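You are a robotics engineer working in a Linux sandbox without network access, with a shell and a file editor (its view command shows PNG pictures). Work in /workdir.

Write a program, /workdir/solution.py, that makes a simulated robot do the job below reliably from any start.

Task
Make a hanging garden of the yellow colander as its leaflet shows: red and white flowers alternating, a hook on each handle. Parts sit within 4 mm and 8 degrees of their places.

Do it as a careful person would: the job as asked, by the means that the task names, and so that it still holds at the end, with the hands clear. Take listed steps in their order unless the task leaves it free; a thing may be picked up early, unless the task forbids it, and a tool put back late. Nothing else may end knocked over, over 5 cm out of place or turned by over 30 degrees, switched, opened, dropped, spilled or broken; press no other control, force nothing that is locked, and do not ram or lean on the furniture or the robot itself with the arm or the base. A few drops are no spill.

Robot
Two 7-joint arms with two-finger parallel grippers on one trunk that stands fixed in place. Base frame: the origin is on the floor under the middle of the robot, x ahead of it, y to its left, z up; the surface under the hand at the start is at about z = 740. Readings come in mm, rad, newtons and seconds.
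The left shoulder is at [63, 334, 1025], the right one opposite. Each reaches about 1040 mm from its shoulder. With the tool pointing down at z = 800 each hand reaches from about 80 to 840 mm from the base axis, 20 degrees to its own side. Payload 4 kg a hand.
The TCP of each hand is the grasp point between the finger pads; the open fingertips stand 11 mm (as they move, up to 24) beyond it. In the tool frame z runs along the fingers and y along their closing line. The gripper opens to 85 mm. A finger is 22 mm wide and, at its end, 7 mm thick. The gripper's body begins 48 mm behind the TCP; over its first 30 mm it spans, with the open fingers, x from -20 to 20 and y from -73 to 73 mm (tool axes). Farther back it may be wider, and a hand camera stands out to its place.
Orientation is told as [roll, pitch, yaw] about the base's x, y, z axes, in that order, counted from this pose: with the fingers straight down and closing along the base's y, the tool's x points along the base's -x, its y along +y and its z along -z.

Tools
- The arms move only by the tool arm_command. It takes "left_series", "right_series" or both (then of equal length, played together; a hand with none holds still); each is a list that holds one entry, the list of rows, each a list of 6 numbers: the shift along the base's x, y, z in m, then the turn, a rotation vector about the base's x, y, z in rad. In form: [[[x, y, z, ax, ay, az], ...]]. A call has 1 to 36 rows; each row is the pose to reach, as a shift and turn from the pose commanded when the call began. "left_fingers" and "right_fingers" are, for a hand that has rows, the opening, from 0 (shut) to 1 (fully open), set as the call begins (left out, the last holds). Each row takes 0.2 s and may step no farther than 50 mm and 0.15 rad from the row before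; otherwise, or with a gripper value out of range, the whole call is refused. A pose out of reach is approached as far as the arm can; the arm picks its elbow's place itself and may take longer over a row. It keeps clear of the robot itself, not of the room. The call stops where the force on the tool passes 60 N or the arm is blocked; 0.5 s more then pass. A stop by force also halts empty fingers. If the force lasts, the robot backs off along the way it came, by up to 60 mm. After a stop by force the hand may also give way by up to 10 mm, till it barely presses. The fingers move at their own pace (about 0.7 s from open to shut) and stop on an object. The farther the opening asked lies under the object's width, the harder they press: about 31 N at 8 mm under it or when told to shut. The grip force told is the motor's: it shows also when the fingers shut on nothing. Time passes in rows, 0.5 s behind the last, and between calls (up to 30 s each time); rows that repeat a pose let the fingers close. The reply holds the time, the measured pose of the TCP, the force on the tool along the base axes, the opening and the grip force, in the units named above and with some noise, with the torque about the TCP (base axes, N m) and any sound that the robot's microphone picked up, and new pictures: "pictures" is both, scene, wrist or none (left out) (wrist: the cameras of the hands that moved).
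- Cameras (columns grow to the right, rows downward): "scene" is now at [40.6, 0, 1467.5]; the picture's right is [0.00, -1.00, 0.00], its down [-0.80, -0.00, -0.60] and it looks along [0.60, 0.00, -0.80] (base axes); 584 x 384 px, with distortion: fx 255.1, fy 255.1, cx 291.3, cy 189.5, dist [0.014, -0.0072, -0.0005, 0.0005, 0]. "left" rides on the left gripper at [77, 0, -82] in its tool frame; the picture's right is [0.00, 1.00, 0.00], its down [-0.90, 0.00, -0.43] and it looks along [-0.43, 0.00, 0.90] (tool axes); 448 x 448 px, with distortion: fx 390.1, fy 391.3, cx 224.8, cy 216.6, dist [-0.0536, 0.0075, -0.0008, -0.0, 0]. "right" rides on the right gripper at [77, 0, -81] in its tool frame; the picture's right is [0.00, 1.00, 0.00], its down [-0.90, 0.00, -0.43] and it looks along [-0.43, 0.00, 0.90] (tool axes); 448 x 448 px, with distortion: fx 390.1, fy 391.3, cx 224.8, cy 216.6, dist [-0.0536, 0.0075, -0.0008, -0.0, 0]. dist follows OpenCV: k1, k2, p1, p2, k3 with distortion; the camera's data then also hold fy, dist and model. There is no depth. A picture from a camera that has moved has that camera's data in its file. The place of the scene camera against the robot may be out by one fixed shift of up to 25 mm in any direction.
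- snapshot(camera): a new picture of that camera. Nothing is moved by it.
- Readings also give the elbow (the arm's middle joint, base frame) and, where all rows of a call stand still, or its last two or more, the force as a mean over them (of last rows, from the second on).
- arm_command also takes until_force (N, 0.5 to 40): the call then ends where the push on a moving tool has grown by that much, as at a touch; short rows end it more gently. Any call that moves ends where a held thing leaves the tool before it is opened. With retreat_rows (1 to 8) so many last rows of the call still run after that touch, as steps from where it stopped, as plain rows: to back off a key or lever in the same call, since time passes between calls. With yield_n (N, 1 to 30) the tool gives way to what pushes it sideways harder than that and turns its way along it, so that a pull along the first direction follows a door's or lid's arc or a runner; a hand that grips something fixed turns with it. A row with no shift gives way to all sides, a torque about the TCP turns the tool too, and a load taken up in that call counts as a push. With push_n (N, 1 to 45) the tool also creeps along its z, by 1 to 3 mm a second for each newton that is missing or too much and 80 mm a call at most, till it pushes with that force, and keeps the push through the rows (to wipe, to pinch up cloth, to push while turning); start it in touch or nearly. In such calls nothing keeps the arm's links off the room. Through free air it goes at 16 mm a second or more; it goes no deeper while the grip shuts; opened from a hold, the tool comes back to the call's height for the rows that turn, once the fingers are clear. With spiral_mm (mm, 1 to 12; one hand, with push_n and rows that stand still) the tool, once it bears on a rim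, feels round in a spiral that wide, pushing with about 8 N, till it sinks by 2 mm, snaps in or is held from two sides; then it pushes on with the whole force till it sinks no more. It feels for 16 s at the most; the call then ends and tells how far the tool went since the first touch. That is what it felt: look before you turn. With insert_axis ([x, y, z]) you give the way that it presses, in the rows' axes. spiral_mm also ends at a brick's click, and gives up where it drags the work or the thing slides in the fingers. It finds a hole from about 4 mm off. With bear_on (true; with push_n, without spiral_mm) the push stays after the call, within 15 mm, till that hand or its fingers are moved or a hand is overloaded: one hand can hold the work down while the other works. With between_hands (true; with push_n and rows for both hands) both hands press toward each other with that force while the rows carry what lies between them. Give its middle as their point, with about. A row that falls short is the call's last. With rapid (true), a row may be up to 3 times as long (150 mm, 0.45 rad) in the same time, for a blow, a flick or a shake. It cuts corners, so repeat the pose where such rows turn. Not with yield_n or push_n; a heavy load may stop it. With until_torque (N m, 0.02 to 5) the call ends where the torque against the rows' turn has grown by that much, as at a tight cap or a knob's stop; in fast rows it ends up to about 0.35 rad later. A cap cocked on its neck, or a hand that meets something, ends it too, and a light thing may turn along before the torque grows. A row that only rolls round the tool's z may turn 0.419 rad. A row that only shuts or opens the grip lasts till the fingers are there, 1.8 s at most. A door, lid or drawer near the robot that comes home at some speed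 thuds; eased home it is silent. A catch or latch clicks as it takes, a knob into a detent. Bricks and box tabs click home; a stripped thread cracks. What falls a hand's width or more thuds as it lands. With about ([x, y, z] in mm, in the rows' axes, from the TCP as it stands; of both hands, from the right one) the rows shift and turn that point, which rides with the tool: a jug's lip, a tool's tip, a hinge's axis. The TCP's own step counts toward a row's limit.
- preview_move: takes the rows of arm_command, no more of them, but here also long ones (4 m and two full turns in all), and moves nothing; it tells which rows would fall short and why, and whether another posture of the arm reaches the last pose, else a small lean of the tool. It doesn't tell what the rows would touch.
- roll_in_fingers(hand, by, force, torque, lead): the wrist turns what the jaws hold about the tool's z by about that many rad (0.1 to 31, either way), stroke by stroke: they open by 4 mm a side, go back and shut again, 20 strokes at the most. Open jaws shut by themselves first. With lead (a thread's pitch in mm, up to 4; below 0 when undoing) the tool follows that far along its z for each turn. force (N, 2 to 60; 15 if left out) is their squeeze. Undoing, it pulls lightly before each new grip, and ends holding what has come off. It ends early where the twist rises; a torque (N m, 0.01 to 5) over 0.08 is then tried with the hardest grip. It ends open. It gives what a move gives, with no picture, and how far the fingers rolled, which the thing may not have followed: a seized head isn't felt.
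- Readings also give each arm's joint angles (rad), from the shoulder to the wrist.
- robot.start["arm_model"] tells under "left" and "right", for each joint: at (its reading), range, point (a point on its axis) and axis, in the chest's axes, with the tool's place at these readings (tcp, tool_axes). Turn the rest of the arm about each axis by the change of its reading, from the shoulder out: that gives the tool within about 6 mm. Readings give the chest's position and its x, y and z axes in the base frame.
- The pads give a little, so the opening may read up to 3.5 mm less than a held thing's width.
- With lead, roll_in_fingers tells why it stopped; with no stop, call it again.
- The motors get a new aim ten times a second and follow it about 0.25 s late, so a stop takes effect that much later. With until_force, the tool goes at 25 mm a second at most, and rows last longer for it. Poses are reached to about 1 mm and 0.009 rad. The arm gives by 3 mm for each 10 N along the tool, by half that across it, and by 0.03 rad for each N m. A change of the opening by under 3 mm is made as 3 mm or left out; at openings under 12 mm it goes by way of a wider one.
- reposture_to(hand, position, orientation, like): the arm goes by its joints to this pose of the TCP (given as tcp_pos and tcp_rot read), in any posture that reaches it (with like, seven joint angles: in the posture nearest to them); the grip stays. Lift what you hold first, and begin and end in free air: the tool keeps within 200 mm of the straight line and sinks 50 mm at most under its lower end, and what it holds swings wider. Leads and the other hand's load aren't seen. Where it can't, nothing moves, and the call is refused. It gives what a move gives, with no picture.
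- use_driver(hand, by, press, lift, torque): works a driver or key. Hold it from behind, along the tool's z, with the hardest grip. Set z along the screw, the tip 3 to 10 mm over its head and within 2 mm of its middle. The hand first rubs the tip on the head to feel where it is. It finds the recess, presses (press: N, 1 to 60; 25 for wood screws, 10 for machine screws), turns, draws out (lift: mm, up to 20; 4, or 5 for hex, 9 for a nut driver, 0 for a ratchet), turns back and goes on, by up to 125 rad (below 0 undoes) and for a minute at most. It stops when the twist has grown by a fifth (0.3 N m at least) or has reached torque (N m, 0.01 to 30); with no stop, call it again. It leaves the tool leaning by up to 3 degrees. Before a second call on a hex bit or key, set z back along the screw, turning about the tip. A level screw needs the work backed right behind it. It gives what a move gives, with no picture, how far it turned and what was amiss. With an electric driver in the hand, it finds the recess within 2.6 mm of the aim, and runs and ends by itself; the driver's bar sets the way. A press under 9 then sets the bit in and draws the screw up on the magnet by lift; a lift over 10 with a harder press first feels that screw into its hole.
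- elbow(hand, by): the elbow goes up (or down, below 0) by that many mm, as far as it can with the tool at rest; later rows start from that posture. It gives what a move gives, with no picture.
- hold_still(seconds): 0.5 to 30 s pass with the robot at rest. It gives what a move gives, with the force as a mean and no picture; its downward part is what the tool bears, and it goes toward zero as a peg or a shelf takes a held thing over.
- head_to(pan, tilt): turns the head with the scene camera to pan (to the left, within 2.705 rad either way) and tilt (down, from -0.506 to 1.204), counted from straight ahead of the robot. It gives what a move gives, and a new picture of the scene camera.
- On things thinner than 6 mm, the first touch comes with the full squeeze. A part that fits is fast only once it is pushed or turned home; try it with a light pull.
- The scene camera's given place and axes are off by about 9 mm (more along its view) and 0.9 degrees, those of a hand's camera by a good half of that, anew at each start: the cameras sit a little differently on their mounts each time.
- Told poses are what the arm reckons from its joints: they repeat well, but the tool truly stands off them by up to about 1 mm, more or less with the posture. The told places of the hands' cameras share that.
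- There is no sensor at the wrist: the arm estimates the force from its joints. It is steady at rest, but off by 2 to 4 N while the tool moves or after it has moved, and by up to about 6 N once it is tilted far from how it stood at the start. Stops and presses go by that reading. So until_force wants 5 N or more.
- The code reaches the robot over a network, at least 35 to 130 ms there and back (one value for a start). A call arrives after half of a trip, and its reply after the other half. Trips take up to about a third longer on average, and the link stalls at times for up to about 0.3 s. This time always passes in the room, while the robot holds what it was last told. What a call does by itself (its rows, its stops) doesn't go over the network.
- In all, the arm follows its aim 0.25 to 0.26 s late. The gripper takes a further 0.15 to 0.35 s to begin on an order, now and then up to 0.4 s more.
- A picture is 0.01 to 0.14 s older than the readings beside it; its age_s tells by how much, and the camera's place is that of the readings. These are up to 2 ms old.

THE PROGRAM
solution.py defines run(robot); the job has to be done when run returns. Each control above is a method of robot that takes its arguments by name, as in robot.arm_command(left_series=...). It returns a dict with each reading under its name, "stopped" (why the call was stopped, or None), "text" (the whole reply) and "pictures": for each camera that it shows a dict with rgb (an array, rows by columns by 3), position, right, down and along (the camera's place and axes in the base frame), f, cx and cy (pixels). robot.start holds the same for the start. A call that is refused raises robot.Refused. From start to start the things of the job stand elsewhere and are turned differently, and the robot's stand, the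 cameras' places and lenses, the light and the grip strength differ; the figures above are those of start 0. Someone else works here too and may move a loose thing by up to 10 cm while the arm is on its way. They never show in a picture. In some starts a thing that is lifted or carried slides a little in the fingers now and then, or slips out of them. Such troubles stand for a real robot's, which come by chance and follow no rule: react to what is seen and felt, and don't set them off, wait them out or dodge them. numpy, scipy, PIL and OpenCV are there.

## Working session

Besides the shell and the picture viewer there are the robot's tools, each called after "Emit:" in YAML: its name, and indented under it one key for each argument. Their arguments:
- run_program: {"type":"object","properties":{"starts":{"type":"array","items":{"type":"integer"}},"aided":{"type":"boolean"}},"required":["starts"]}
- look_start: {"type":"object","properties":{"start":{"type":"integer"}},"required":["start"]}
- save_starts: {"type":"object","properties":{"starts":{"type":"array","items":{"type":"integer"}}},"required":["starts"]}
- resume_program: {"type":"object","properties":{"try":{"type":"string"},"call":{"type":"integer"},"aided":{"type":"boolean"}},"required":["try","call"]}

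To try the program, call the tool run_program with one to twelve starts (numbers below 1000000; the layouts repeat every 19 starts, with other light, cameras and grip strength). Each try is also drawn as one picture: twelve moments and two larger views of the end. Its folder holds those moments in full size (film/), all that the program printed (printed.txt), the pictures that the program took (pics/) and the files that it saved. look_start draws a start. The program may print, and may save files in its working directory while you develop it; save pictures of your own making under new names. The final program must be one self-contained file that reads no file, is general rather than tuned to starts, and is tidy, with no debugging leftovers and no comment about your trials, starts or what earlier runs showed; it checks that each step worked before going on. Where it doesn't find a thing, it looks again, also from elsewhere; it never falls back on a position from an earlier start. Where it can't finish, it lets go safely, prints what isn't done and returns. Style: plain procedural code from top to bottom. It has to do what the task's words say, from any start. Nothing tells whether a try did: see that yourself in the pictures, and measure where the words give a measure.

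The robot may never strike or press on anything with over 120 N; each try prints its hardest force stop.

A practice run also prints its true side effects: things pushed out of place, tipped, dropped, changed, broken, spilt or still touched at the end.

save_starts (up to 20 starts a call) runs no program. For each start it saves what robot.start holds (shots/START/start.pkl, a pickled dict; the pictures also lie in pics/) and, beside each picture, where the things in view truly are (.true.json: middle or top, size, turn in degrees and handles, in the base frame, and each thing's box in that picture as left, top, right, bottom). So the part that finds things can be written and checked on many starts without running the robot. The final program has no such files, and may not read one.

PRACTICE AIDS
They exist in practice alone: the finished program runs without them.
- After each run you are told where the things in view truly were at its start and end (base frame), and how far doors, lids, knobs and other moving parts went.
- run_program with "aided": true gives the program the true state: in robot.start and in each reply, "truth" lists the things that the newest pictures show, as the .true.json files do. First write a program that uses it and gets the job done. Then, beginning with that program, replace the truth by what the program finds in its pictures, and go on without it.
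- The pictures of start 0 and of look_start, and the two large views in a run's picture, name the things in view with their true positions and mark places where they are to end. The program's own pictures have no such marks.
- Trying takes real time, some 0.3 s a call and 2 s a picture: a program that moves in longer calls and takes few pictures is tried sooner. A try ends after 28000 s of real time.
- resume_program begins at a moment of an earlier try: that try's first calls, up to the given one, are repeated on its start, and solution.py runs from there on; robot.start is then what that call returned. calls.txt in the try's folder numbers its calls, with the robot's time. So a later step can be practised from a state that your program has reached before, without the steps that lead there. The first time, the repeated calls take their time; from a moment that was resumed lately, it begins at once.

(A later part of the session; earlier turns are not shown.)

View /workdir/v/a.png

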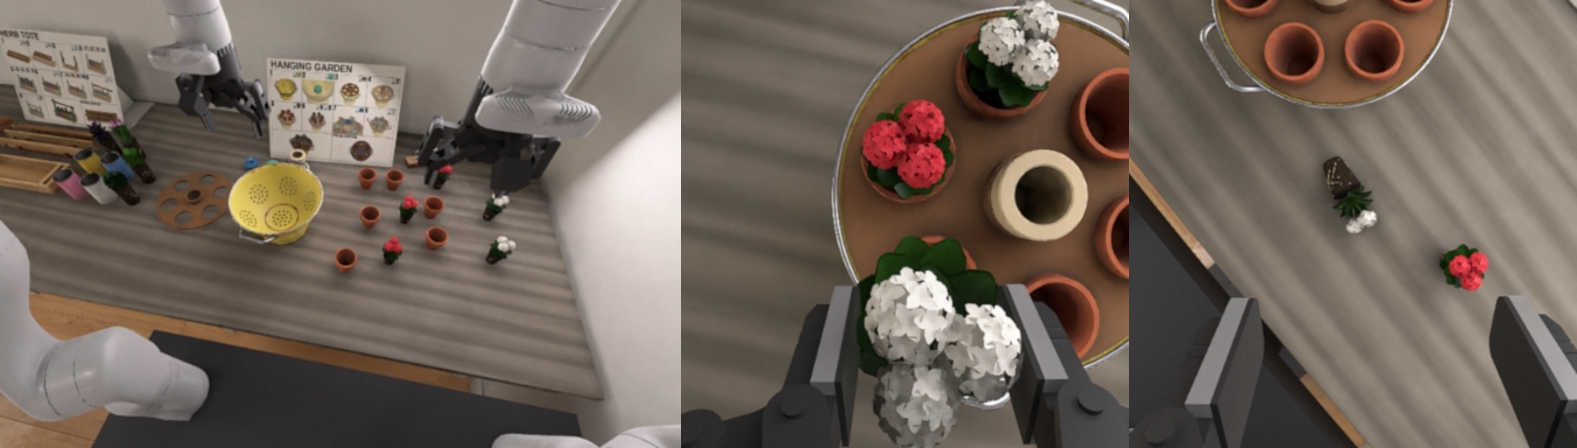

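```bash
cd /workdir; wc -l dev/*.py; cat build.sh; cat dev/a_motion.py
```

```text
  230 dev/a_motion.py
  143 dev/b_camera.py
  136 dev/c_colander.py
  147 dev/d_parts.py
  256 dev/e_plan.py
  292 dev/f_job.py
  380 dev/g_hooks.py
   40 dev/rec.py
   55 dev/z_run.py
 1679 total
#!/bin/bash
cd /workdir/dev
if [ "$1" = final ]; then cat [a-n]_*.py z_run.py | grep -v '#DEV' > ../solution.py; else cat [a-n]_*.py z_run.py rec.py > ../solution.py; fi
cd ..; python -m py_compile solution.py; wc -l solution.py
"""Build the hanging garden in the yellow colander, in the order of its leaflet.

Lengths are in mm and angles in rad, in the robot's base frame. A hand's attitude is a heading (the
side that its camera is on) and a lean (how far the fingers point that way instead of straight
down), so the closing line is always level.
"""
from contextlib import suppress
from types import SimpleNamespace

import cv2
import numpy as np
from scipy import ndimage
from scipy.optimize import least_squares
from scipy.spatial import cKDTree
from scipy.spatial.transform import Rotation

UP = np.array([0.0, 0.0, 1.0])
SHOULDER = {"left": np.array([60.0, 330.0, 1025.0]), "right": np.array([60.0, -330.0, 1025.0])}
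OTHER = {"left": "right", "right": "left"}
UPPER_ARM, FOREARM, WRIST_BACK = 420.8, 314.4, 309.5
MIN_REACH, MAX_REACH = 280.0, 724.0
OFF_THE_WALL = 160.0  # The wrist keeps this far from the wall on the right, which carries a rail of pegs.
CAMERA_AT = np.array([77.0, 0.0, -82.0])
CAMERA_ALONG = np.array([-0.43, 0.0, 0.903])
LOOK_DOWN = 0.44

rig = SimpleNamespace()
job = SimpleNamespace()


# ---------------------------------------------------------------- moving the arms

def wrap(angle, period=2 * np.pi):
    return (angle + period / 2) % period - period / 2


def level(angle):
    return np.array([np.cos(angle), np.sin(angle), 0.0])


def bearing(vector):
    return np.arctan2(vector[1], vector[0])


def turn(angle):
    return np.array([level(angle), level(angle + np.pi / 2), UP]).T


def apart(a, b):
    return np.hypot(a[0] - b[0], a[1] - b[1])


def tool_axes(heading, lean):
    ahead = level(heading)
    return np.array([ahead * np.cos(lean) + UP * np.sin(lean), level(heading - np.pi / 2),
                     ahead * np.sin(lean) - UP * np.cos(lean)]).T


def attitude_of(axes):
    return np.arctan2(axes[0, 1], -axes[1, 1]), np.arctan2(axes[2, 0], -axes[2, 2])


def outward(hand, point):
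    return bearing(np.asarray(point)[:2] - SHOULDER[hand][:2])


def unwound(hand, point, heading):
    """The heading that the wrist reaches without turning the camera past the shoulder."""
    return outward(hand, point) + wrap(heading - outward(hand, point))


def tool_frame(hand):
    axes = Rotation.from_euler("xyz", rig.reading[hand + "_tcp_rot"]).as_matrix() @ np.diag([-1.0, 1.0, -1.0])
    return np.array(rig.reading[hand + "_tcp_pos"], float), axes


def tool_pose(hand):
    pos, axes = tool_frame(hand)
    heading, lean = attitude_of(axes)
    return pos, unwound(hand, pos, heading), lean


def wrist_from_shoulder(hand, pos, heading, lean):
    return pos - WRIST_BACK * tool_axes(heading, lean)[:, 2] - SHOULDER[hand]


def within_reach(hand, pos, heading, lean):
    """The point itself, or the nearest one at that height that the arm reaches clear of the wall."""
    wrist = wrist_from_shoulder(hand, pos, heading, lean)
    inward = (0.0, max(0.0, rig.wall + OFF_THE_WALL - wrist[1] - SHOULDER[hand][1]), 0.0)
    pos, wrist = pos + inward, wrist + inward
    limits = np.sqrt(np.maximum(np.array([MIN_REACH, MAX_REACH]) ** 2 - wrist[2] ** 2, 1.0))
    return pos + np.append(wrist[:2], 0.0) * (np.clip(1.0, *limits / np.hypot(*wrist[:2])) - 1)


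def elbow_up(hand, pos, heading, lean):
    """Joint angles for a pose with the elbow right above the line from shoulder to wrist."""
    wrist = wrist_from_shoulder(hand, pos, heading, lean)
    span = np.linalg.norm(wrist)
    bend = np.arccos(np.clip((span ** 2 - UPPER_ARM ** 2 - FOREARM ** 2) / (2 * UPPER_ARM * FOREARM), -1, 1))
    slant = np.arccos(wrist[2] / span) - np.arctan2(FOREARM * np.sin(bend), UPPER_ARM + FOREARM * np.cos(bend))
    forearm = Rotation.from_euler("ZY", [bearing(wrist), slant + bend]).as_matrix()
    tool = forearm.T @ tool_axes(heading, lean) @ turn(np.pi)
    roll = bearing(tool[:, 2])
    if abs(roll) > np.pi / 2 + 0.8 * np.hypot(*tool[:2, 2]):
        roll = wrap(roll, np.pi)
    tool = turn(-roll) @ tool
    side = np.sign(SHOULDER[hand][1])
    return np.array([-side * bearing(wrist), slant, 0.0, bend, side * roll, np.arctan2(tool[0, 2], tool[2, 2]),
                     side * np.arctan2(tool[1, 0], tool[1, 1])])


def command(hand, rows, opening=None, **options):
    options[hand + "_series"] = [np.array(rows, float).tolist()]
    if opening is not None:
        options[hand + "_fingers"] = float(np.clip(opening / 85, 0, 1))
    rig.reading = rig.robot.arm_command(**options)
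    return rig.reading["stopped"]


def move(hand, pos, heading=None, lean=None, opening=None, step=36.0, settle=1, **options):
    """Go straight to a pose. Returns why the move was stopped, or None."""
    pos0, heading0, lean0 = tool_pose(hand)
    pos = np.asarray(pos, float)
    heading = heading0 if heading is None else unwound(hand, pos, heading)
    lean = lean0 if lean is None else lean
    count = int(max(1, np.ceil(np.linalg.norm(pos - pos0) / step), np.ceil(np.hypot(heading - heading0, lean - lean0) / 0.11)))
    while True:
        way = np.linspace([*pos0, heading0, lean0], [*pos, heading, lean], count + 1)
        detour = np.array([within_reach(hand, pose[:3], *pose[3:]) - pose[:3] for pose in way])
        way[:, :3] += detour - np.linspace(detour[0], detour[-1], count + 1)
        if np.linalg.norm(np.diff(way[:, :3], axis=0), axis=1).max() < 44 or count > 200:
            break
        count += 2
    way = np.vstack([way[1:]] + [way[-1]] * settle)
    for first in range(0, len(way), 24):
        here, axes = tool_frame(hand)
        if command(hand, [[*(pose[:3] - here) / 1000, *Rotation.from_matrix(tool_axes(*pose[3:]) @ axes.T).as_rotvec()]
                          for pose in way[first:first + 24]], opening, **options):
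            break
    return rig.reading["stopped"]


def move_exactly(hand, pos, heading, lean, **options):
    stopped = move(hand, pos, heading, lean, **options)
    for _ in range(2):
        if not stopped and np.linalg.norm(tool_frame(hand)[0] - pos) > 0.7:
            stopped = move(hand, pos, heading, lean)
    return stopped


def set_fingers(hand, opening):
    """Ask for an opening, and return what it is once the fingers have come to rest."""
    command(hand, np.zeros((5, 6)), opening)
    for _ in range(4):
        before = rig.reading[hand + "_opening"]
        command(hand, np.zeros((1, 6)))
        if abs(rig.reading[hand + "_opening"] - before) < 0.8:
            break
    return rig.reading[hand + "_opening"]


def rise(hand, height, **options):
    pos, heading, lean = tool_pose(hand)
    if pos[2] < height - 2:
        return move(hand, within_reach(hand, np.array([pos[0], pos[1], height]), heading, lean), **options)
    return None


def back_off(hand, distance):
    pos, axes = tool_frame(hand)
    move(hand, within_reach(hand, pos - distance * axes[:, 2], *attitude_of(axes)), step=15)


def swing(hand, pos, heading, lean):
    """Cross free air by the joints, which keeps the elbow up, in short legs, which keep the way straight."""
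    start, goal = np.hstack(tool_pose(hand)), np.hstack([pos, unwound(hand, pos, heading), lean])
    stops = [start, goal]
    if abs(goal - start)[3] > 0.5:
        stops[1:1] = [np.append(stop[:4], np.clip(stop[4], -0.1, 0.4)) for stop in stops if not -0.5 < stop[4] < 0.95]
    for leg in np.vstack([np.linspace(a, b, int(max(np.linalg.norm((b - a)[:3]) / 300, *abs(b - a)[3:] / (2.2, 0.9))) + 2)[1:]
                          for a, b in zip(stops, stops[1:])]):
        pose = within_reach(hand, leg[:3], *leg[3:]), *leg[3:]
        try:
            rig.reading = rig.robot.reposture_to(hand=hand, position=pose[0].tolist(), like=elbow_up(hand, *pose).tolist(),
                                                 orientation=[0.0, float(leg[4]), float(wrap(leg[3] + np.pi))])
        except rig.robot.Refused:
            log('REFUSED', hand, pose, rig.reading[hand + "_joint angles"], elbow_up(hand, *pose), __import__('sys').exc_info()[1])  #DEV
            move(hand, *pose)
        if rig.reading["stopped"]:
            return rig.reading["stopped"]
    return None


def travel(hand, pos, heading, lean, height):
    """Go up to a safe height and across to above a point."""
    goal = within_reach(hand, np.array([pos[0], pos[1], max(height, pos[2])]), heading, lean)
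    return rise(hand, height, settle=0) or swing(hand, goal, heading, lean)


def reaches(hand, pos, heading, lean):
    """Whether the arm takes a pose with ease, with its wrist clear of the wall and of the trunk."""
    wrist, angles = wrist_from_shoulder(hand, pos, heading, lean), None
    x, y, z = wrist + SHOULDER[hand]
    if MIN_REACH <= np.linalg.norm(wrist) <= MAX_REACH and y >= rig.wall + OFF_THE_WALL and np.hypot(x, y) > (280 if z < 1000 else 200):
        angles = elbow_up(hand, pos, heading, lean)
    return angles is not None and (np.abs(angles - rig.ranges[hand].mean(1)) < np.minimum(np.ptp(rig.ranges[hand], axis=1) / 2 - 0.06, 2.8)).all()


def park(hand):
    if hand in rig.out:
        travel(hand, np.array([400.0, np.sign(SHOULDER[hand][1]) * 380.0, 1100.0]), 0.0, 0.0, rig.table + 300)
        rig.out.remove(hand)


def take_turn(hand):
    """Clear the table for one hand."""
    park(OTHER[hand])
    rig.out.add(hand)


def view(hand, target, distance, spin=0.0, lean=LOOK_DOWN):
    """Take a picture of a point from above with an empty hand."""
    take_turn(hand)
    heading = outward(hand, target) + spin
    pos = target - tool_axes(heading, lean) @ (CAMERA_AT + CAMERA_ALONG * distance)
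    pos = within_reach(hand, pos, heading, lean)
    if travel(hand, pos, heading, lean, rig.table + 270) or (pos[2] < rig.table + 270 and move(hand, pos, heading, lean)):
        raise RuntimeError("the %s arm was stopped on its way" % hand)
    return snapshot(hand)
```

```bash
cd /workdir; cat dev/e_plan.py
```

```text
# ---------------------------------------------------------------- what stands where

# Views that cover the table, each as hand, x, y, heading and lean.
SURVEY = [("right", 440, -580, -1.5, 0.85), ("right", 780, -560, -0.9, 0.85), ("right", 780, -340, 0, 0.55),
          ("right", 760, -70, 0, 0.5), ("right", 430, -70, 0, 0.44), ("right", 430, -330, 0, 0.44),
          ("left", 470, 150, 0, 0.44), ("left", 780, 170, 0, 0.5), ("left", 780, 470, 0, 0.55), ("left", 470, 480, 0, 0.44)]
CORNERS = [("right", 640, -250, 0.7, 0.44), ("right", 300, -200, 1.2, 0.3), ("left", 640, 300, -0.7, 0.44),
           ("left", 300, 200, -1.2, 0.3)]


def column(at, radius, height, lid=True):
    count = max(8, int(radius * 0.8))
    return at + np.vstack([ring(radius, z, count=count) for z in np.linspace(0, height, int(height / 13) + 2)]
                          + [ring(min(radius / 2, 26), height, count=12)] * lid)


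def surface(thing):
    if PARTS[thing.kind].fallen:
        return thing.at + PARTS[thing.kind].fallen.body @ turn(thing.yaw).T
    if thing.kind == "block":
        return standing(np.vstack([rectangle(65, 18, 24)[:, ::2], rectangle(45, 3, 57)[:, ::2]]).reshape(-1, 3),
                        np.array([(*thing.at[:2], thing.yaw)]), thing.at[2])[0]
    if thing.kind in ("disc", "stopper"):
        return np.vstack([column(thing.at, PARTS[thing.kind].radius, 10),
                          column(thing.at, PARTS[thing.kind].jaws[0] / 2, PARTS[thing.kind].height)])
    return column(thing.at, PARTS[thing.kind].radius, PARTS[thing.kind].height)


def seat_of(kind, hole=None):
    return job.at + (0 if hole is None else turn(job.yaw + job.skew) @ HOLES[hole]) + PARTS[kind].seat * UP


def colander_surface():
    wall = [ring(radius, z, count=70) for radius, z in ((72, 51), (89, 69), (102, 89), (111, 108), (117, 130))]
    handles = np.vstack([handle_edges()[:, ::5].reshape(-1, 3) * (1, 1, share) for share in (0.3, 0.55, 0.8, 1.03)])
    return job.at + np.vstack(wall + [column(0, 121, 131, False), handles @ turn(job.yaw).T])


def obstacles(without=None, hole=-1):
    """Points on all that is known to stand about, but for one loose thing or what is planted in one hole."""
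    planted = [column(seat_of(kind, k), PARTS[kind].radius, PARTS[kind].height)
               for kind, k in job.done if k != hole and kind not in ("pad", "disc")]
    return np.vstack([job.leaflet, colander_surface()] + planted
                     + [surface(thing) for thing in job.loose if thing is not without])


def note_things(cam, missing=None):
    """Enter the upright things of a picture, and fallen ones of a missing part, as loose things. Returns them."""
    found = [thing for kind in NEEDED for thing in find_things(kind, cam, rig.table) if apart(thing.at, job.at) > 95]
    found += [thing for kind, shape in PARTS.items() if shape.fallen and shape.part == missing
              for thing in find_things(kind, cam, rig.table)
              if apart(thing.at, job.at) > 95 and all(apart(thing.at, other.at) > 36 for other in found)]
    for thing in sorted(found, key=lambda thing: thing.score - PARTS[thing.kind].least):
        job.loose = [old for old in job.loose if apart(old.at, thing.at) > 36 + 40 * (old.kind == thing.kind in ("disc", "block"))]
        job.loose.append(thing)
    return [thing for thing in found if any(thing is other for other in job.loose)]


def loose(part):
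    return [thing for thing in job.loose if PARTS[thing.kind].part == part]


def forget(thing):
    job.loose = [other for other in job.loose if other is not thing]


def silhouettes(cam, clouds):
    """The part of a picture that the open fingers and some known things take up."""
    known = np.zeros(cam.bright.shape, np.uint8)
    known[260:, :95] = known[260:, 353:] = 1
    for points in clouds:
        cv2.fillConvexPoly(known, cv2.convexHull(project(cam, points).astype(np.int32)), 1)
    return cv2.dilate(known, np.ones((17, 17))) > 0


def find_clutter(cams):
    """Points that some picture shows as coloured but unknown, and that none shows as bare table."""
    cells = lattice(np.arange(250, 1000, 14), np.arange(-800, 800, 14), rig.table + np.array([30, 60, 90, 120]))
    coloured_in, bare_in = np.zeros((2, len(cells)))
    for cam in cams:
        tinted = np.abs(cam.tint).max(2) > 0.2
        unknown = ~silhouettes(cam, [job.leaflet, colander_surface()] + [surface(thing) for thing in job.loose])
        pixels = project(cam, cells)
        coloured_in += sample(unknown & ndimage.binary_opening(tinted, iterations=2), pixels)
        bare_in += sample(unknown & ~ndimage.binary_dilation(tinted, iterations=3), pixels)
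    return cells[(coloured_in > 0.5) & (bare_in < 0.5)]


def find_wall(cams):
    """Where the table ends at the lighter wall on the right."""
    across, steps = np.arange(-440, -960, -3), 0
    for cam in cams:
        pixels = project(cam, lattice(np.arange(300, 800, 10), across, [rig.table])).reshape(-1, len(across), 2)
        shade, inside = np.log(sample(cam.bright, pixels) + 1), (np.abs(pixels - 224) < 220).all(2)
        steps += (np.clip(shade[:, 6:] - shade[:, :-6], -0.4, 0.4) * (inside[:, 6:] & inside[:, :-6])).mean(0)
    return across[steps.argmax() + 3] if steps.max() > 0.3 else rig.wall


def survey(hand, x, y, heading, lean, missing=None):
    take_turn(hand)
    if rig.reading[hand + "_opening"] < 60:
        set_fingers(hand, 85)
    cam = view(hand, np.array([x, y, rig.table]), 520, heading - outward(hand, (x, y)), lean)
    note_things(cam, missing)
    return cam


def look_for(part, near):
    """Look round a point and then over the table, till as many of a part are known as are still needed."""
    hand = min(SHOULDER, key=lambda hand: apart(SHOULDER[hand], near) - 150 * (hand in rig.out))
    x, y = np.clip(near[:2], (380, rig.wall + 150), (780, 500))
    for stop in [(hand, x, y, outward(hand, (x, y)), LOOK_DOWN)] + sorted(SURVEY + CORNERS, key=lambda stop: apart(stop[1:], near)):
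        if len(loose(part)) + sum(kind == part for kind, _ in job.done) < NEEDED[part]:
            survey(*stop, missing=part)
            log('  looked', stop, [(t.kind, t.at[:2], t.score) for t in loose(part)])  #DEV


def take_stock():
    for across in (0.7 * job.at[1], 200.0, -100.0):
        target = np.array([880.0, across, rig.table + 110])
        job.leaflet = find_leaflet(view("left", target, 560, -outward("left", target), 0.9))
        if job.leaflet is not None:
            break
    else:
        raise RuntimeError("the leaflet was not found")
    cams = [survey(*stop) for stop in SURVEY]
    job.clutter, rig.wall = find_clutter(cams), find_wall(cams)
    log('stock', rig.wall, [(t.kind, t.at[:2].round()) for t in job.loose], len(job.clutter))  #DEV


# ---------------------------------------------------------------- choosing how to hold the hand

AROUND = np.arange(0, 2 * np.pi, np.pi / 18)


def fingertip(opening):
    """How far the fingertips stand beyond the TCP."""
    return np.sqrt(57 ** 2 - (opening / 2 - 5) ** 2) - 31.9


def hand_boxes(opening):
    """The hand as boxes in the tool's frame: from and to along x, half the width, from and to along z."""
    tip, half = fingertip(opening), opening / 2
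    return np.array([(-11, 11, half + 7, tip - 6, tip), (-11, 11, half + 13, tip - 42, tip - 6),
                     (-16, 16, half + 32, tip - 75, tip - 42), (-20, 20, 73, -100, -48), (-54, 66, 38, -160, -82),
                     (66, 100, 20, -120, -83), (40, 80, 50, -162, -128), (-50, 50, 50, -370, -160)], np.float32)


def gap_to_hand(points, opening):
    """The least room between the hand and some points in the tool's frame."""
    (x, y, z), boxes = points.astype(np.float32).T, hand_boxes(opening).T[..., None]
    return np.sqrt((np.maximum(np.maximum(boxes[0] - x, x - boxes[1]), 0) ** 2 + np.maximum(abs(y) - boxes[2], 0) ** 2
                    + np.maximum(np.maximum(boxes[3] - z, z - boxes[4]), 0) ** 2).min(initial=1e6))


def clearance(points, hand, pos, heading, lean, opening):
    """The least room between the hand and the table or some points, at a pose and on the way up from it."""
    boxes, axes = hand_boxes(opening)[2:], tool_axes(heading, lean)
    room = 6 + pos[2] - rig.table + ((boxes[:, :2] * axes[2, 0]).min(1) + (boxes[:, 3:] * axes[2, 2]).min(1)).min()
    for lift in (0, 60, 120, 180):
        place = within_reach(hand, pos + lift * UP, heading, lean)
        if lift == 0 or apart(place, pos) > 1:
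            room = min(room, gap_to_hand((points - place) @ axes, opening))
    return room


def best_attitude(hand, pose_at, attitudes, points, opening, lift):
    """Of some (heading, lean) pairs, the one with most room and fewest twists and failures: (merit, position, heading, lean)."""
    best = (-np.inf, None, None, None)
    middle = pose_at(*attitudes[0])
    points, clutter = (cloud[np.linalg.norm((cloud - middle)[:, :2], axis=1) < 260] for cloud in (points, job.clutter))
    for heading, lean in sorted(attitudes, key=lambda pair: abs(wrap(pair[0] - outward(hand, middle)))):
        pos, spin = pose_at(heading, lean), abs(wrap(heading - outward(hand, middle)))
        corners = pos + np.array([(100, 0, -83), (0, 75, -48), (0, -75, -48), (0, 0, 25)]) @ tool_axes(heading, lean).T
        if (26 - 2 * spin > best[0] and spin < 2.7 and corners[:, 1].min() > rig.wall + 22
                and all(reaches(hand, pos + up * UP, heading, lean) for up in (0, lift))):
            room = clearance(points, hand, pos, heading, lean, opening)
            failures = sum(other == hand and apart(place, pos) < 45 and abs(wrap(h - heading)) < 0.45 and abs(t - lean) < 0.18
                           for other, place, h, t in job.failures)
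            merit = (min(room, 18) + min(room, 6) * 4 - 24 - 2 * spin - 5 * failures
                     + min(clearance(clutter, hand, pos, heading, lean, opening), 20) * 0.4)
            best = max(best, (merit, pos, heading, lean), key=lambda choice: choice[0])
    return best


def grip_point(shape, foot, heading, lean):
    """Where the TCP goes to hold an upright thing whose foot is at a point."""
    beyond = (shape.grip - shape.low - 11 * np.sin(lean)) / np.cos(lean)
    return foot + shape.grip * UP + tool_axes(heading, lean)[:, 2] * (beyond - fingertip(shape.jaws[0]))


def plan_transfer(thing, seat=None, hole=-1):
    """The hand and attitude to take an upright thing with, and the heading to bring it to its seat with."""
    shape, plans = PARTS[thing.kind], []
    here, there = obstacles(thing), obstacles(thing, hole)
    for hand in sorted(SHOULDER, key=lambda hand: apart(SHOULDER[hand], thing.at) - 150 * (hand in rig.out)):
        for lean in (0.3, 0.15, 0.45, 0.0, 0.6, 0.72, 0.85):
            take = put = best_attitude(hand, lambda h, t: grip_point(shape, thing.at, h, t), [(h, lean) for h in AROUND],
                                       there if thing.at[2] > rig.table + 20 else here, shape.jaws[1], 90)
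            if take[1] is not None and seat is not None:
                headings = take[2] - thing.yaw + job.yaw + AROUND[::6] if thing.kind == "disc" else AROUND
                put = best_attitude(hand, lambda h, t: grip_point(shape, seat, h, t), [(h, lean) for h in headings],
                                    there, shape.jaws[0] + 12, 90)
            if put[1] is not None:
                plans.append(SimpleNamespace(merit=take[0] + put[0] - 8 * abs(lean - 0.25), take_merit=take[0], hand=hand,
                                             heading=take[2], lean=lean, put_heading=put[2], put_lean=lean))
                if plans[-1].merit > 47:
                    break
        if plans and max(plan.merit for plan in plans) > 35:
            break
    return max(plans, key=lambda plan: plan.merit, default=None)


def plan_righting(thing):
    """The hand and attitude to take a fallen thing with, and the lean that rights it, or only keeps it as it lies."""
    shape, points, plans = PARTS[thing.kind], obstacles(thing), []
    for hand, side, lean in [(hand, side, lean) for hand in SHOULDER for side in (1, -1) for lean in np.arange(-0.45, 0.96, 0.1)]:
        headings = AROUND[::3] if shape.fallen.tilt > 3 else [thing.yaw + np.pi * (side < 0)]
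        take = best_attitude(hand, lambda h, t: grip_point(shape, thing.at, h, t), [(h, lean) for h in headings],
                             points, shape.jaws[1], 90)
        righted = lean + side * (1.45 if shape.fallen.tilt > 3 else min(shape.fallen.tilt, 1.7))
        if take[1] is not None:
            fits = -0.5 < righted < 1.5
            plans.append(SimpleNamespace(merit=take[0] - 6 * abs(lean - 0.1) - (6 * abs(righted - 0.5) if fits else 20),
                                         take_merit=take[0], hand=hand, heading=take[2], lean=lean,
                                         put_lean=righted if fits else lean))
    return max(plans, key=lambda plan: plan.merit, default=None)


def plan_take(thing, seat=None, hole=-1):
    return plan_righting(thing) if PARTS[thing.kind].fallen else plan_transfer(thing, seat, hole)


def free_spot(hand, radius, height, lean):
    """A bare place for a load, and how to hold the hand there with the TCP at a height: (position, heading)."""
    spots, points = lattice(np.arange(360, 700, 30), np.arange(max(rig.wall + 150, -500), 480, 30), [rig.table]), obstacles()
    room = cKDTree(np.vstack([points, job.clutter])[:, :2]).query(spots[:, :2])[0] - radius
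    room[np.linalg.norm(spots - job.at, axis=1) < 130] = -200
    merits = (np.minimum(room, 80) - 0.04 * np.linalg.norm((spots - tool_frame(hand)[0])[:, :2], axis=1)
              - 0.3 * np.maximum(np.linalg.norm((spots - SHOULDER[hand])[:, :2], axis=1) - 620, 0))
    best = (-np.inf, None, None)
    for k in np.argsort(-merits)[:40:2]:
        if best[0] < merits[k] + 40 and room[k] > 8:
            merit, pos, heading, _ = best_attitude(hand, lambda h, t: spots[k] + height * UP, [(h, lean) for h in AROUND], points, 75, 90)
            best = max(best, (merits[k] + 2 * merit, pos, heading), key=lambda choice: choice[0])
    return best[1:]


def cross(hand, pos, heading, lean, radius=0.0, hang=0.0):
    """Travel to above a point, just clear of all on the way. A load has a radius and hangs below the TCP."""
    take_turn(hand)
    way = np.linspace(tool_frame(hand)[0][:2], pos[:2], 30)
    points = obstacles()
    near = points[cKDTree(way).query(points[:, :2])[0] < max(95, radius + 50), 2]
    return travel(hand, pos, heading, lean, near.max(initial=rig.table + 130) + 35 + max(hang, 35))
```

```bash
cd /workdir; cat dev/f_job.py; cat dev/z_run.py
```

```text
# ---------------------------------------------------------------- following the colander

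def garden_edges():
    """What is seen of the garden from above, in the frame of the disc."""
    kinds = [kind for kind, _ in job.done]
    curves = [RIM[:4]]
    for hole in range(6):
        filling = [kind for kind, k in job.done if k == hole]
        rims = PARTS["pot"].outline + PARTS["pot"].seat * UP if filling else ring(24.5, 130.5)[None]
        curves.append(rims[:1 if len(filling) > 1 else 2] + HOLES[hole])
    top = [kind for kind in ("disc", "cup", "stopper") if kind in kinds][-1]
    curves.append(PARTS[top].outline[top == "disc":][:2] + PARTS[top].seat * UP)
    return np.vstack(curves)


def follow_colander(cam, trust=0.5):
    """Update the colander's pose from a picture. Returns how far it was off, or None if it is not seen."""
    if ("disc", None) in job.done:
        curves, yaw = garden_edges(), job.yaw + job.skew
        shifts = lattice(np.arange(-112, 113, 4), np.arange(-112, 113, 4), [0])
        scores = agreement(cam, standing(curves[:, ::2], shifts + (*job.at[:2], yaw), rig.table), 2.5)
        start = shifts[np.argmax(scores * (1 + 0.3 * (np.abs(shifts).max(1) < 6)))] + (*job.at[:2], yaw)
        place, score = fit_edges([cam], lambda p: standing(curves, p, rig.table), start, [1.5, 1.5, 0.02], 1.5)
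        turned, trust = place[2] - yaw, trust * min(1.0, (score / 0.4) ** 2)
        log('  garden', place[:2] - job.at[:2], np.degrees(turned), score)  #DEV
        if score < (0.12 if apart(place, job.at) < 6 else 0.2):
            return None
    else:
        fit = fit_drain_holes([cam], rig.mount[cam.hand], np.array([*job.at, 0, 0, job.yaw]))
        log('  drain', fit and (fit[0] - job.at, np.degrees(wrap(fit[1] - job.yaw, np.pi / 3))))  #DEV
        if fit is None:
            return None
        place, turned, trust = fit[0], wrap(fit[1] - job.yaw, np.pi / 3), 1.6 * trust
    off = apart(place, job.at)
    share = 1.0 if off > 6 else trust
    job.at, job.yaw = job.at + share * np.append(place[:2] - job.at[:2], 0), job.yaw + share * turned
    return off


def refind_colander(hand):
    """Look for the colander from higher up, with an empty hand. Returns the picture."""
    for spin in (0.0, 0.8, -0.8, 1.6, -1.6):
        cam = view(hand, job.at + 100 * UP, 400, spin)
        off = follow_colander(cam)
        if off is not None and off < 6:
            return cam
    raise RuntimeError("the colander was lost from sight")


# ---------------------------------------------------------------- taking a part and setting it down

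SOFT = ("pad", "red", "white")


def nearest(things, point, limit):
    return min((thing for thing in things if apart(thing.at, point) < limit),
               key=lambda thing: apart(thing.at, point), default=None)


def pick(thing, plan):
    """Grip a loose thing and lift it. Returns it as a load, with its pose in the tool's frame, or None."""
    shape, hand, attitude = PARTS[thing.kind], plan.hand, (plan.heading, plan.lean)
    sight = (plan.heading, max(plan.lean, 0.15)) if shape.fallen else attitude
    width, opened, shut = shape.jaws
    take_turn(hand)
    set_fingers(hand, opened)
    high = grip_point(shape, thing.at, *attitude) + (190 if thing.kind == "disc" else 135 - shape.low) * UP
    if cross(hand, high, *sight) or move(hand, within_reach(hand, high, *sight), *sight):
        return None
    if thing.at[2] < rig.table + 5:
        forget(thing)
        found = note_things(snapshot(hand), shape.part if shape.fallen else None)
        seen = nearest([other for other in found if other.kind == thing.kind], thing.at, 10)
        log('  seen', seen and (seen.at - thing.at, seen.score))  #DEV
        if seen is None or (shape.fallen and shape.fallen.tilt < 3 and abs(wrap(seen.yaw - thing.yaw)) > 0.15):
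            return None
        thing = seen
        if clearance(obstacles(thing), hand, grip_point(shape, thing.at, *attitude), *attitude, opened) < 4 < plan.take_merit - 8:
            return None
    if move(hand, grip_point(shape, thing.at, *sight) + (shape.height - shape.low + 14) * UP, *sight, until_force=10):
        return None
    freedoms = ([shift((1.2, 0, 0)), shift((0, 1.2, 0))] + [shift(1.5 * UP)] * int(thing.at[2] > rig.table + 5)
                + [twist(0.03 * UP)] * (shape.period > 0))
    place, axes, score = fit_pose(snapshot(hand), shape.outline, thing.at, turn(thing.yaw), thing.at, freedoms, 1.0)
    log('  close', place - thing.at, score, true(shape.part, place))  #DEV
    forget(thing)
    if score < 0.6 * shape.least:
        return None
    goal = grip_point(shape, place, *attitude)
    move(hand, goal + (shape.height - shape.low + 6) * UP, *attitude)
    move(hand, goal, *attitude, step=10, until_force=8)
    if tool_frame(hand)[0][2] > goal[2] + (5 if shape.fallen else 3):
        log('  STOPPED EARLY', tool_frame(hand)[0] - goal, rig.reading["stopped"])  #DEV
        return None
    held = set_fingers(hand, shut)
    log('  grip', held, rig.reading[hand + "_gripper_force"], tool_frame(hand)[0] - goal)  #DEV
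    if not (shut - 3 if shape.part in SOFT else width - 7) < held < width + 6:
        set_fingers(hand, opened)
        return None
    pos, tool = tool_frame(hand)
    job.load = SimpleNamespace(kind=thing.kind, hand=hand, foot=(place - pos) @ tool * (1, 0, 1), axes=tool.T @ axes,
                               width=held, colour=shape.part in SOFT and between_fingers(shape.part, snapshot(hand)))
    move(hand, pos + 50 * UP, step=15, settle=0)
    return job.load


def between_fingers(part, cam):
    """How many pixels between the fingers have the colour of a soft part."""
    return (coloured(cam, "pad") if part == "pad" else leafy(cam))[200:, 160:290].sum()


def still_held(cam):
    """Whether the load is still in the fingers: a hard one keeps them apart, a soft one has to be seen."""
    load, part = job.load, PARTS[job.load.kind].part
    log('  held', between_fingers(part, cam), load.colour, true(part, tool_frame(load.hand)[0] + tool_frame(load.hand)[1] @ load.foot))  #DEV
    if between_fingers(part, cam) < load.colour / 4 if part in SOFT else rig.reading[load.hand + "_opening"] < load.width - 4:
        log('  LOST', load.kind, rig.reading[load.hand + "_opening"])  #DEV
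        job.load = None
    return job.load is not None


def let_go():
    """Open the fingers round the load, and lift the hand clear of it."""
    hand, shape = job.load.hand, PARTS[job.load.kind]
    job.load = None
    set_fingers(hand, shape.jaws[0] + (22 if shape.part in ("red", "white") else 12))
    rise(hand, tool_frame(hand)[0][2] + 80, step=20)


def lay_down(lean):
    """Put the load on a bare place of the table, with the hand at a lean. Returns that place."""
    load = job.load
    shape, hand = PARTS[load.kind], load.hand
    body = shape.fallen.body if shape.fallen else np.zeros((1, 3))
    height = -((load.foot + body @ load.axes.T) @ tool_axes(0, lean).T)[:, 2].min()
    for _ in range(4):
        goal, heading = free_spot(hand, shape.radius, height, lean)
        log('  lay down', goal, heading, lean)  #DEV
        if goal is None:
            break
        cross(hand, goal, heading, lean, shape.radius, 100)
        if not still_held(snapshot(hand)):
            return goal
        if not move(hand, goal + 60 * UP, heading, lean, until_force=15):
            move(hand, goal + 15 * UP, heading, lean, step=15)
            move(hand, goal - (1.5 if shape.part in SOFT else 6) * UP, heading, lean, step=6, until_force=7)
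        log('  laid', tool_frame(hand)[0] - goal, rig.reading["stopped"])  #DEV
        if tool_frame(hand)[0][2] < goal[2] + 15:
            let_go()
            return goal
        job.failures.append((hand, goal, heading, lean))
    raise RuntimeError("there is no room to put the %s down" % shape.part)


def measure_disc(cam):
    """Correct how the disc is turned in the fingers, by its holes."""
    pos, tool = tool_frame(job.load.hand)
    foot = pos + tool @ job.load.foot
    _, axes, score = fit_pose(cam, PARTS["disc"].outline, foot, tool @ job.load.axes, foot,
                              [shift(vector) for vector in np.eye(3)] + [twist(0.035 * UP)], 1.5)
    log('  disc in hand', _ - foot, np.degrees(wrap(bearing(axes[:, 0]) - bearing(tool @ job.load.axes[:, 0]))), score)  #DEV
    if score > 0.12:
        job.load.axes = tool.T @ axes


def set_in(heading, hole):
    """Carry the load to its seat, lower it till it bears and let go. False if it did not get there."""
    load = job.load
    shape, hand, sure = PARTS[load.kind], load.hand, False
    lean = np.arctan2(load.axes[0, 2], -load.axes[2, 2])
    entry = {"pad": 40, "cup": 72, "pot": 51, "red": 60, "white": 60}.get(load.kind, 20) * UP

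    def aim():
        turned = heading + (load.kind == "disc") * wrap(job.yaw - bearing(tool_axes(heading, lean) @ load.axes[:, 0]), np.pi / 3)
        return seat_of(load.kind, hole) - tool_axes(turned, lean) @ load.foot, turned, lean

    for _ in range(6):
        stopped = cross(hand, *aim(), shape.radius, -(tool_axes(0, lean) @ load.foot)[2])
        cam = snapshot(hand)
        if not still_held(cam):
            return False
        off = None if stopped else follow_colander(cam)
        if off is None and not stopped and not sure:
            refind_colander(OTHER[hand])
            sure = True
        elif not stopped and (off is None or off < 6):
            move_exactly(hand, aim()[0] + entry, *aim()[1:], step=20)
            cam = snapshot(hand)
            if not still_held(cam):
                return False
            if load.kind == "disc":
                measure_disc(cam)
            if (follow_colander(cam, 0.0) or 0) < 6:
                move_exactly(hand, aim()[0] + entry, *aim()[1:], settle=0)
                move(hand, aim()[0] - 1.5 * UP, *aim()[1:], step=8, until_force=8)
                log('  down', tool_frame(hand)[0] - aim()[0], rig.reading["stopped"], rig.reading[hand + "_contact_force"])  #DEV
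                if tool_frame(hand)[0][2] < aim()[0][2] + (4 if load.kind == "stopper" else 11):
                    let_go()
                    return True
                rise(hand, aim()[0][2] + 90, step=12)
                break
    look_for(load.kind, lay_down(lean))
    return False


def at_seat(kind, hole, cam):
    """The thing that a picture shows at a seat, or None, with how many times the allowed error it is off."""
    shape, flower = PARTS[kind], kind in ("red", "white")
    seat = seat_of(kind, hole)
    rough = nearest(find_things(kind, cam, seat[2]), seat, 25)
    if flower and not rough:
        return None
    freedoms = [shift((1.5, 0, 0)), shift((0, 1.5, 0))] + [shift(2 * UP)] * (shape.seat < 91 or kind == "disc") + [twist(0.03 * UP)] * (shape.period > 0)
    place, axes, score = fit_pose(cam, shape.outline, rough.at if rough else seat, turn(rough.yaw if rough else job.yaw), seat, freedoms, 1.2)
    skew = wrap(bearing(axes[:, 0]) - job.yaw, np.pi / 3) * (kind == "disc")
    error = max(apart(place, seat) / (7 if flower else 4 if kind == "stopper" else 3), abs(place[2] - seat[2]) / 5, abs(skew) / 0.025)
    log('  seated', place - seat, np.degrees(skew), score, error, true(kind, seat))  #DEV
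    if score < (0.85 if rough else 1.05) * shape.least:
        return None
    return SimpleNamespace(kind=kind, at=place, yaw=bearing(axes[:, 0]), score=score, error=error, skew=skew)


def view_seat(kind, hole, hand, spin=0.0):
    take_turn(hand)
    set_fingers(hand, 85)
    cam = view(hand, (seat_of(kind, hole) + job.at) / 2 + 60 * UP, 290, spin)
    follow_colander(cam)
    return cam


def check_seat(kind, hole, cam):
    """Look at a seat in a picture, and from above if that does not show the part well seated."""
    thing = at_seat(kind, hole, cam)
    for spin in (0.9, -0.4):
        if thing is None or thing.error > 1:
            thing = at_seat(kind, hole, view_seat(kind, hole, cam.hand, spin))
    return thing


def clear_the_way(thing, seat, hole):
    """Set aside the loose part that most hinders taking a thing. False if that does not help."""
    def gain(other):
        everything = job.loose
        forget(other)
        plan = plan_take(thing, seat, hole)
        job.loose = everything
        return plan.take_merit if plan else -np.inf

    near = [(gain(other), other) for other in job.loose if 0 < apart(other.at, thing.at) < 190 and PARTS[other.kind].radius < 50]
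    merit, blocker = max(near, key=lambda pair: pair[0], default=(0, None))
    plan = merit > 14 and plan_take(blocker)
    log('ASIDE', blocker, merit, plan)  #DEV
    if plan and pick(blocker, plan):
        look_for(PARTS[blocker.kind].part, lay_down(plan.put_lean))
    return bool(plan)


def put_in(part, hole=None, cam=None):
    """Bring one part to its seat, of which there may be a picture. A fallen one is stood up first, and one that sits badly is taken again."""
    near, corrections = job.at, 0
    for _ in range(18):
        seated = cam and check_seat(part, hole, cam)
        if seated and seated.error <= min(1 + 0.3 * corrections, 2):
            job.done.append((part, hole))
            job.skew += seated.skew
            return
        if not seated:
            look_for(part, near)
        seat, corrections = seat_of(part, hole), corrections + bool(seated)
        plans = [(plan_take(thing, seat, hole), thing) for thing in ([seated] if seated else loose(part))]
        plan, thing = max((pair for pair in plans if pair[0]), default=(None, None),
                          key=lambda pair: pair[0].merit + 10 * (pair[0].hand in rig.out))
        if plan is None:
            raise RuntimeError("no %s was found within reach" % part)
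        log(thing.kind, hole, thing.at[:2], plan.hand, np.degrees([plan.heading, getattr(plan, 'put_heading', 0)]).round(), plan.lean, plan.put_lean, plan.take_merit, plan.merit, rig.reading["time_s"])  #DEV
        near, cam = thing.at, None
        if not seated and plan.take_merit < 10 and clear_the_way(thing, seat, hole):
            continue
        if not pick(thing, plan):
            job.failures.append((plan.hand, thing.at, plan.heading, plan.lean))
            cam = seated and view_seat(part, hole, plan.hand)
        elif PARTS[thing.kind].fallen:
            near = lay_down(plan.put_lean)
        elif set_in(plan.put_heading, hole):
            cam = snapshot(plan.hand)
            if part != "disc":
                follow_colander(cam)
        else:
            job.failures.append((plan.hand, seat, plan.put_heading, plan.lean))
            cam = view_seat(part, hole, plan.hand)
    raise RuntimeError("the %s could not be put in" % part)


# ---------------------------------------------------------------- the job

def inspect():
    """Look the garden over, and put right what is no longer in its place."""
    cam = refind_colander("right")
    for kind, hole in [step for step in job.done if step[0] in ("red", "white", "stopper")]:
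        thing = check_seat(kind, hole, cam)
        if thing is None or thing.error > 2:
            job.done.remove((kind, hole))
            put_in(kind, hole, view_seat(kind, hole, "right"))
    for side in (0, 1):
        if not hook_hangs(side):
            job.hung.remove(side)
            hang_hook(side)


def build_garden():
    measure_colander()
    take_stock()
    holes = sorted(range(6), key=lambda hole: -apart(seat_of("pot", hole), SHOULDER["right"]))
    for kind in ("pad", "disc", "cup"):
        put_in(kind)
    for hole in holes:
        put_in("pot", hole)
    for hole in holes:
        put_in(("red", "white")[hole % 2], hole)
    put_in("stopper")
    for side in (0, 1):
        hang_hook(side)
    inspect()


def run(robot):
    rig.robot, rig.reading, rig.out = robot, robot.start, {"left", "right"}
    rig.table, rig.wall = 740.0, -520.0
    rig.ranges = {hand: np.array(robot.start["arm_model"][hand]["range"]) for hand in SHOULDER}
    rig.mount = {hand: np.zeros(6) for hand in SHOULDER}
    rig.grey = {hand: np.zeros(2) for hand in SHOULDER}
    job.loose, job.done, job.hung, job.failures = [], [], [], []
    job.skew, job.load, job.block = 0.0, None, None
    try:
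        build_garden()
    except (RuntimeError, robot.Refused) as trouble:
        print("Stopped:", trouble)
        if job.load:
            with suppress(RuntimeError, robot.Refused):
                lay_down(np.clip(tool_pose(job.load.hand)[2], 0.0, 0.9))
    park("left")
    park("right")
    placed = [kind for kind, _ in job.done] + ["hook"] * len(job.hung)
    missing = ["%d %s" % (count - placed.count(kind), kind) for kind, count in dict(NEEDED, block=0, hook=2).items()
               if placed.count(kind) < count]
    print("Not in place: " + ", ".join(missing) if missing else "The hanging garden is finished.")
```

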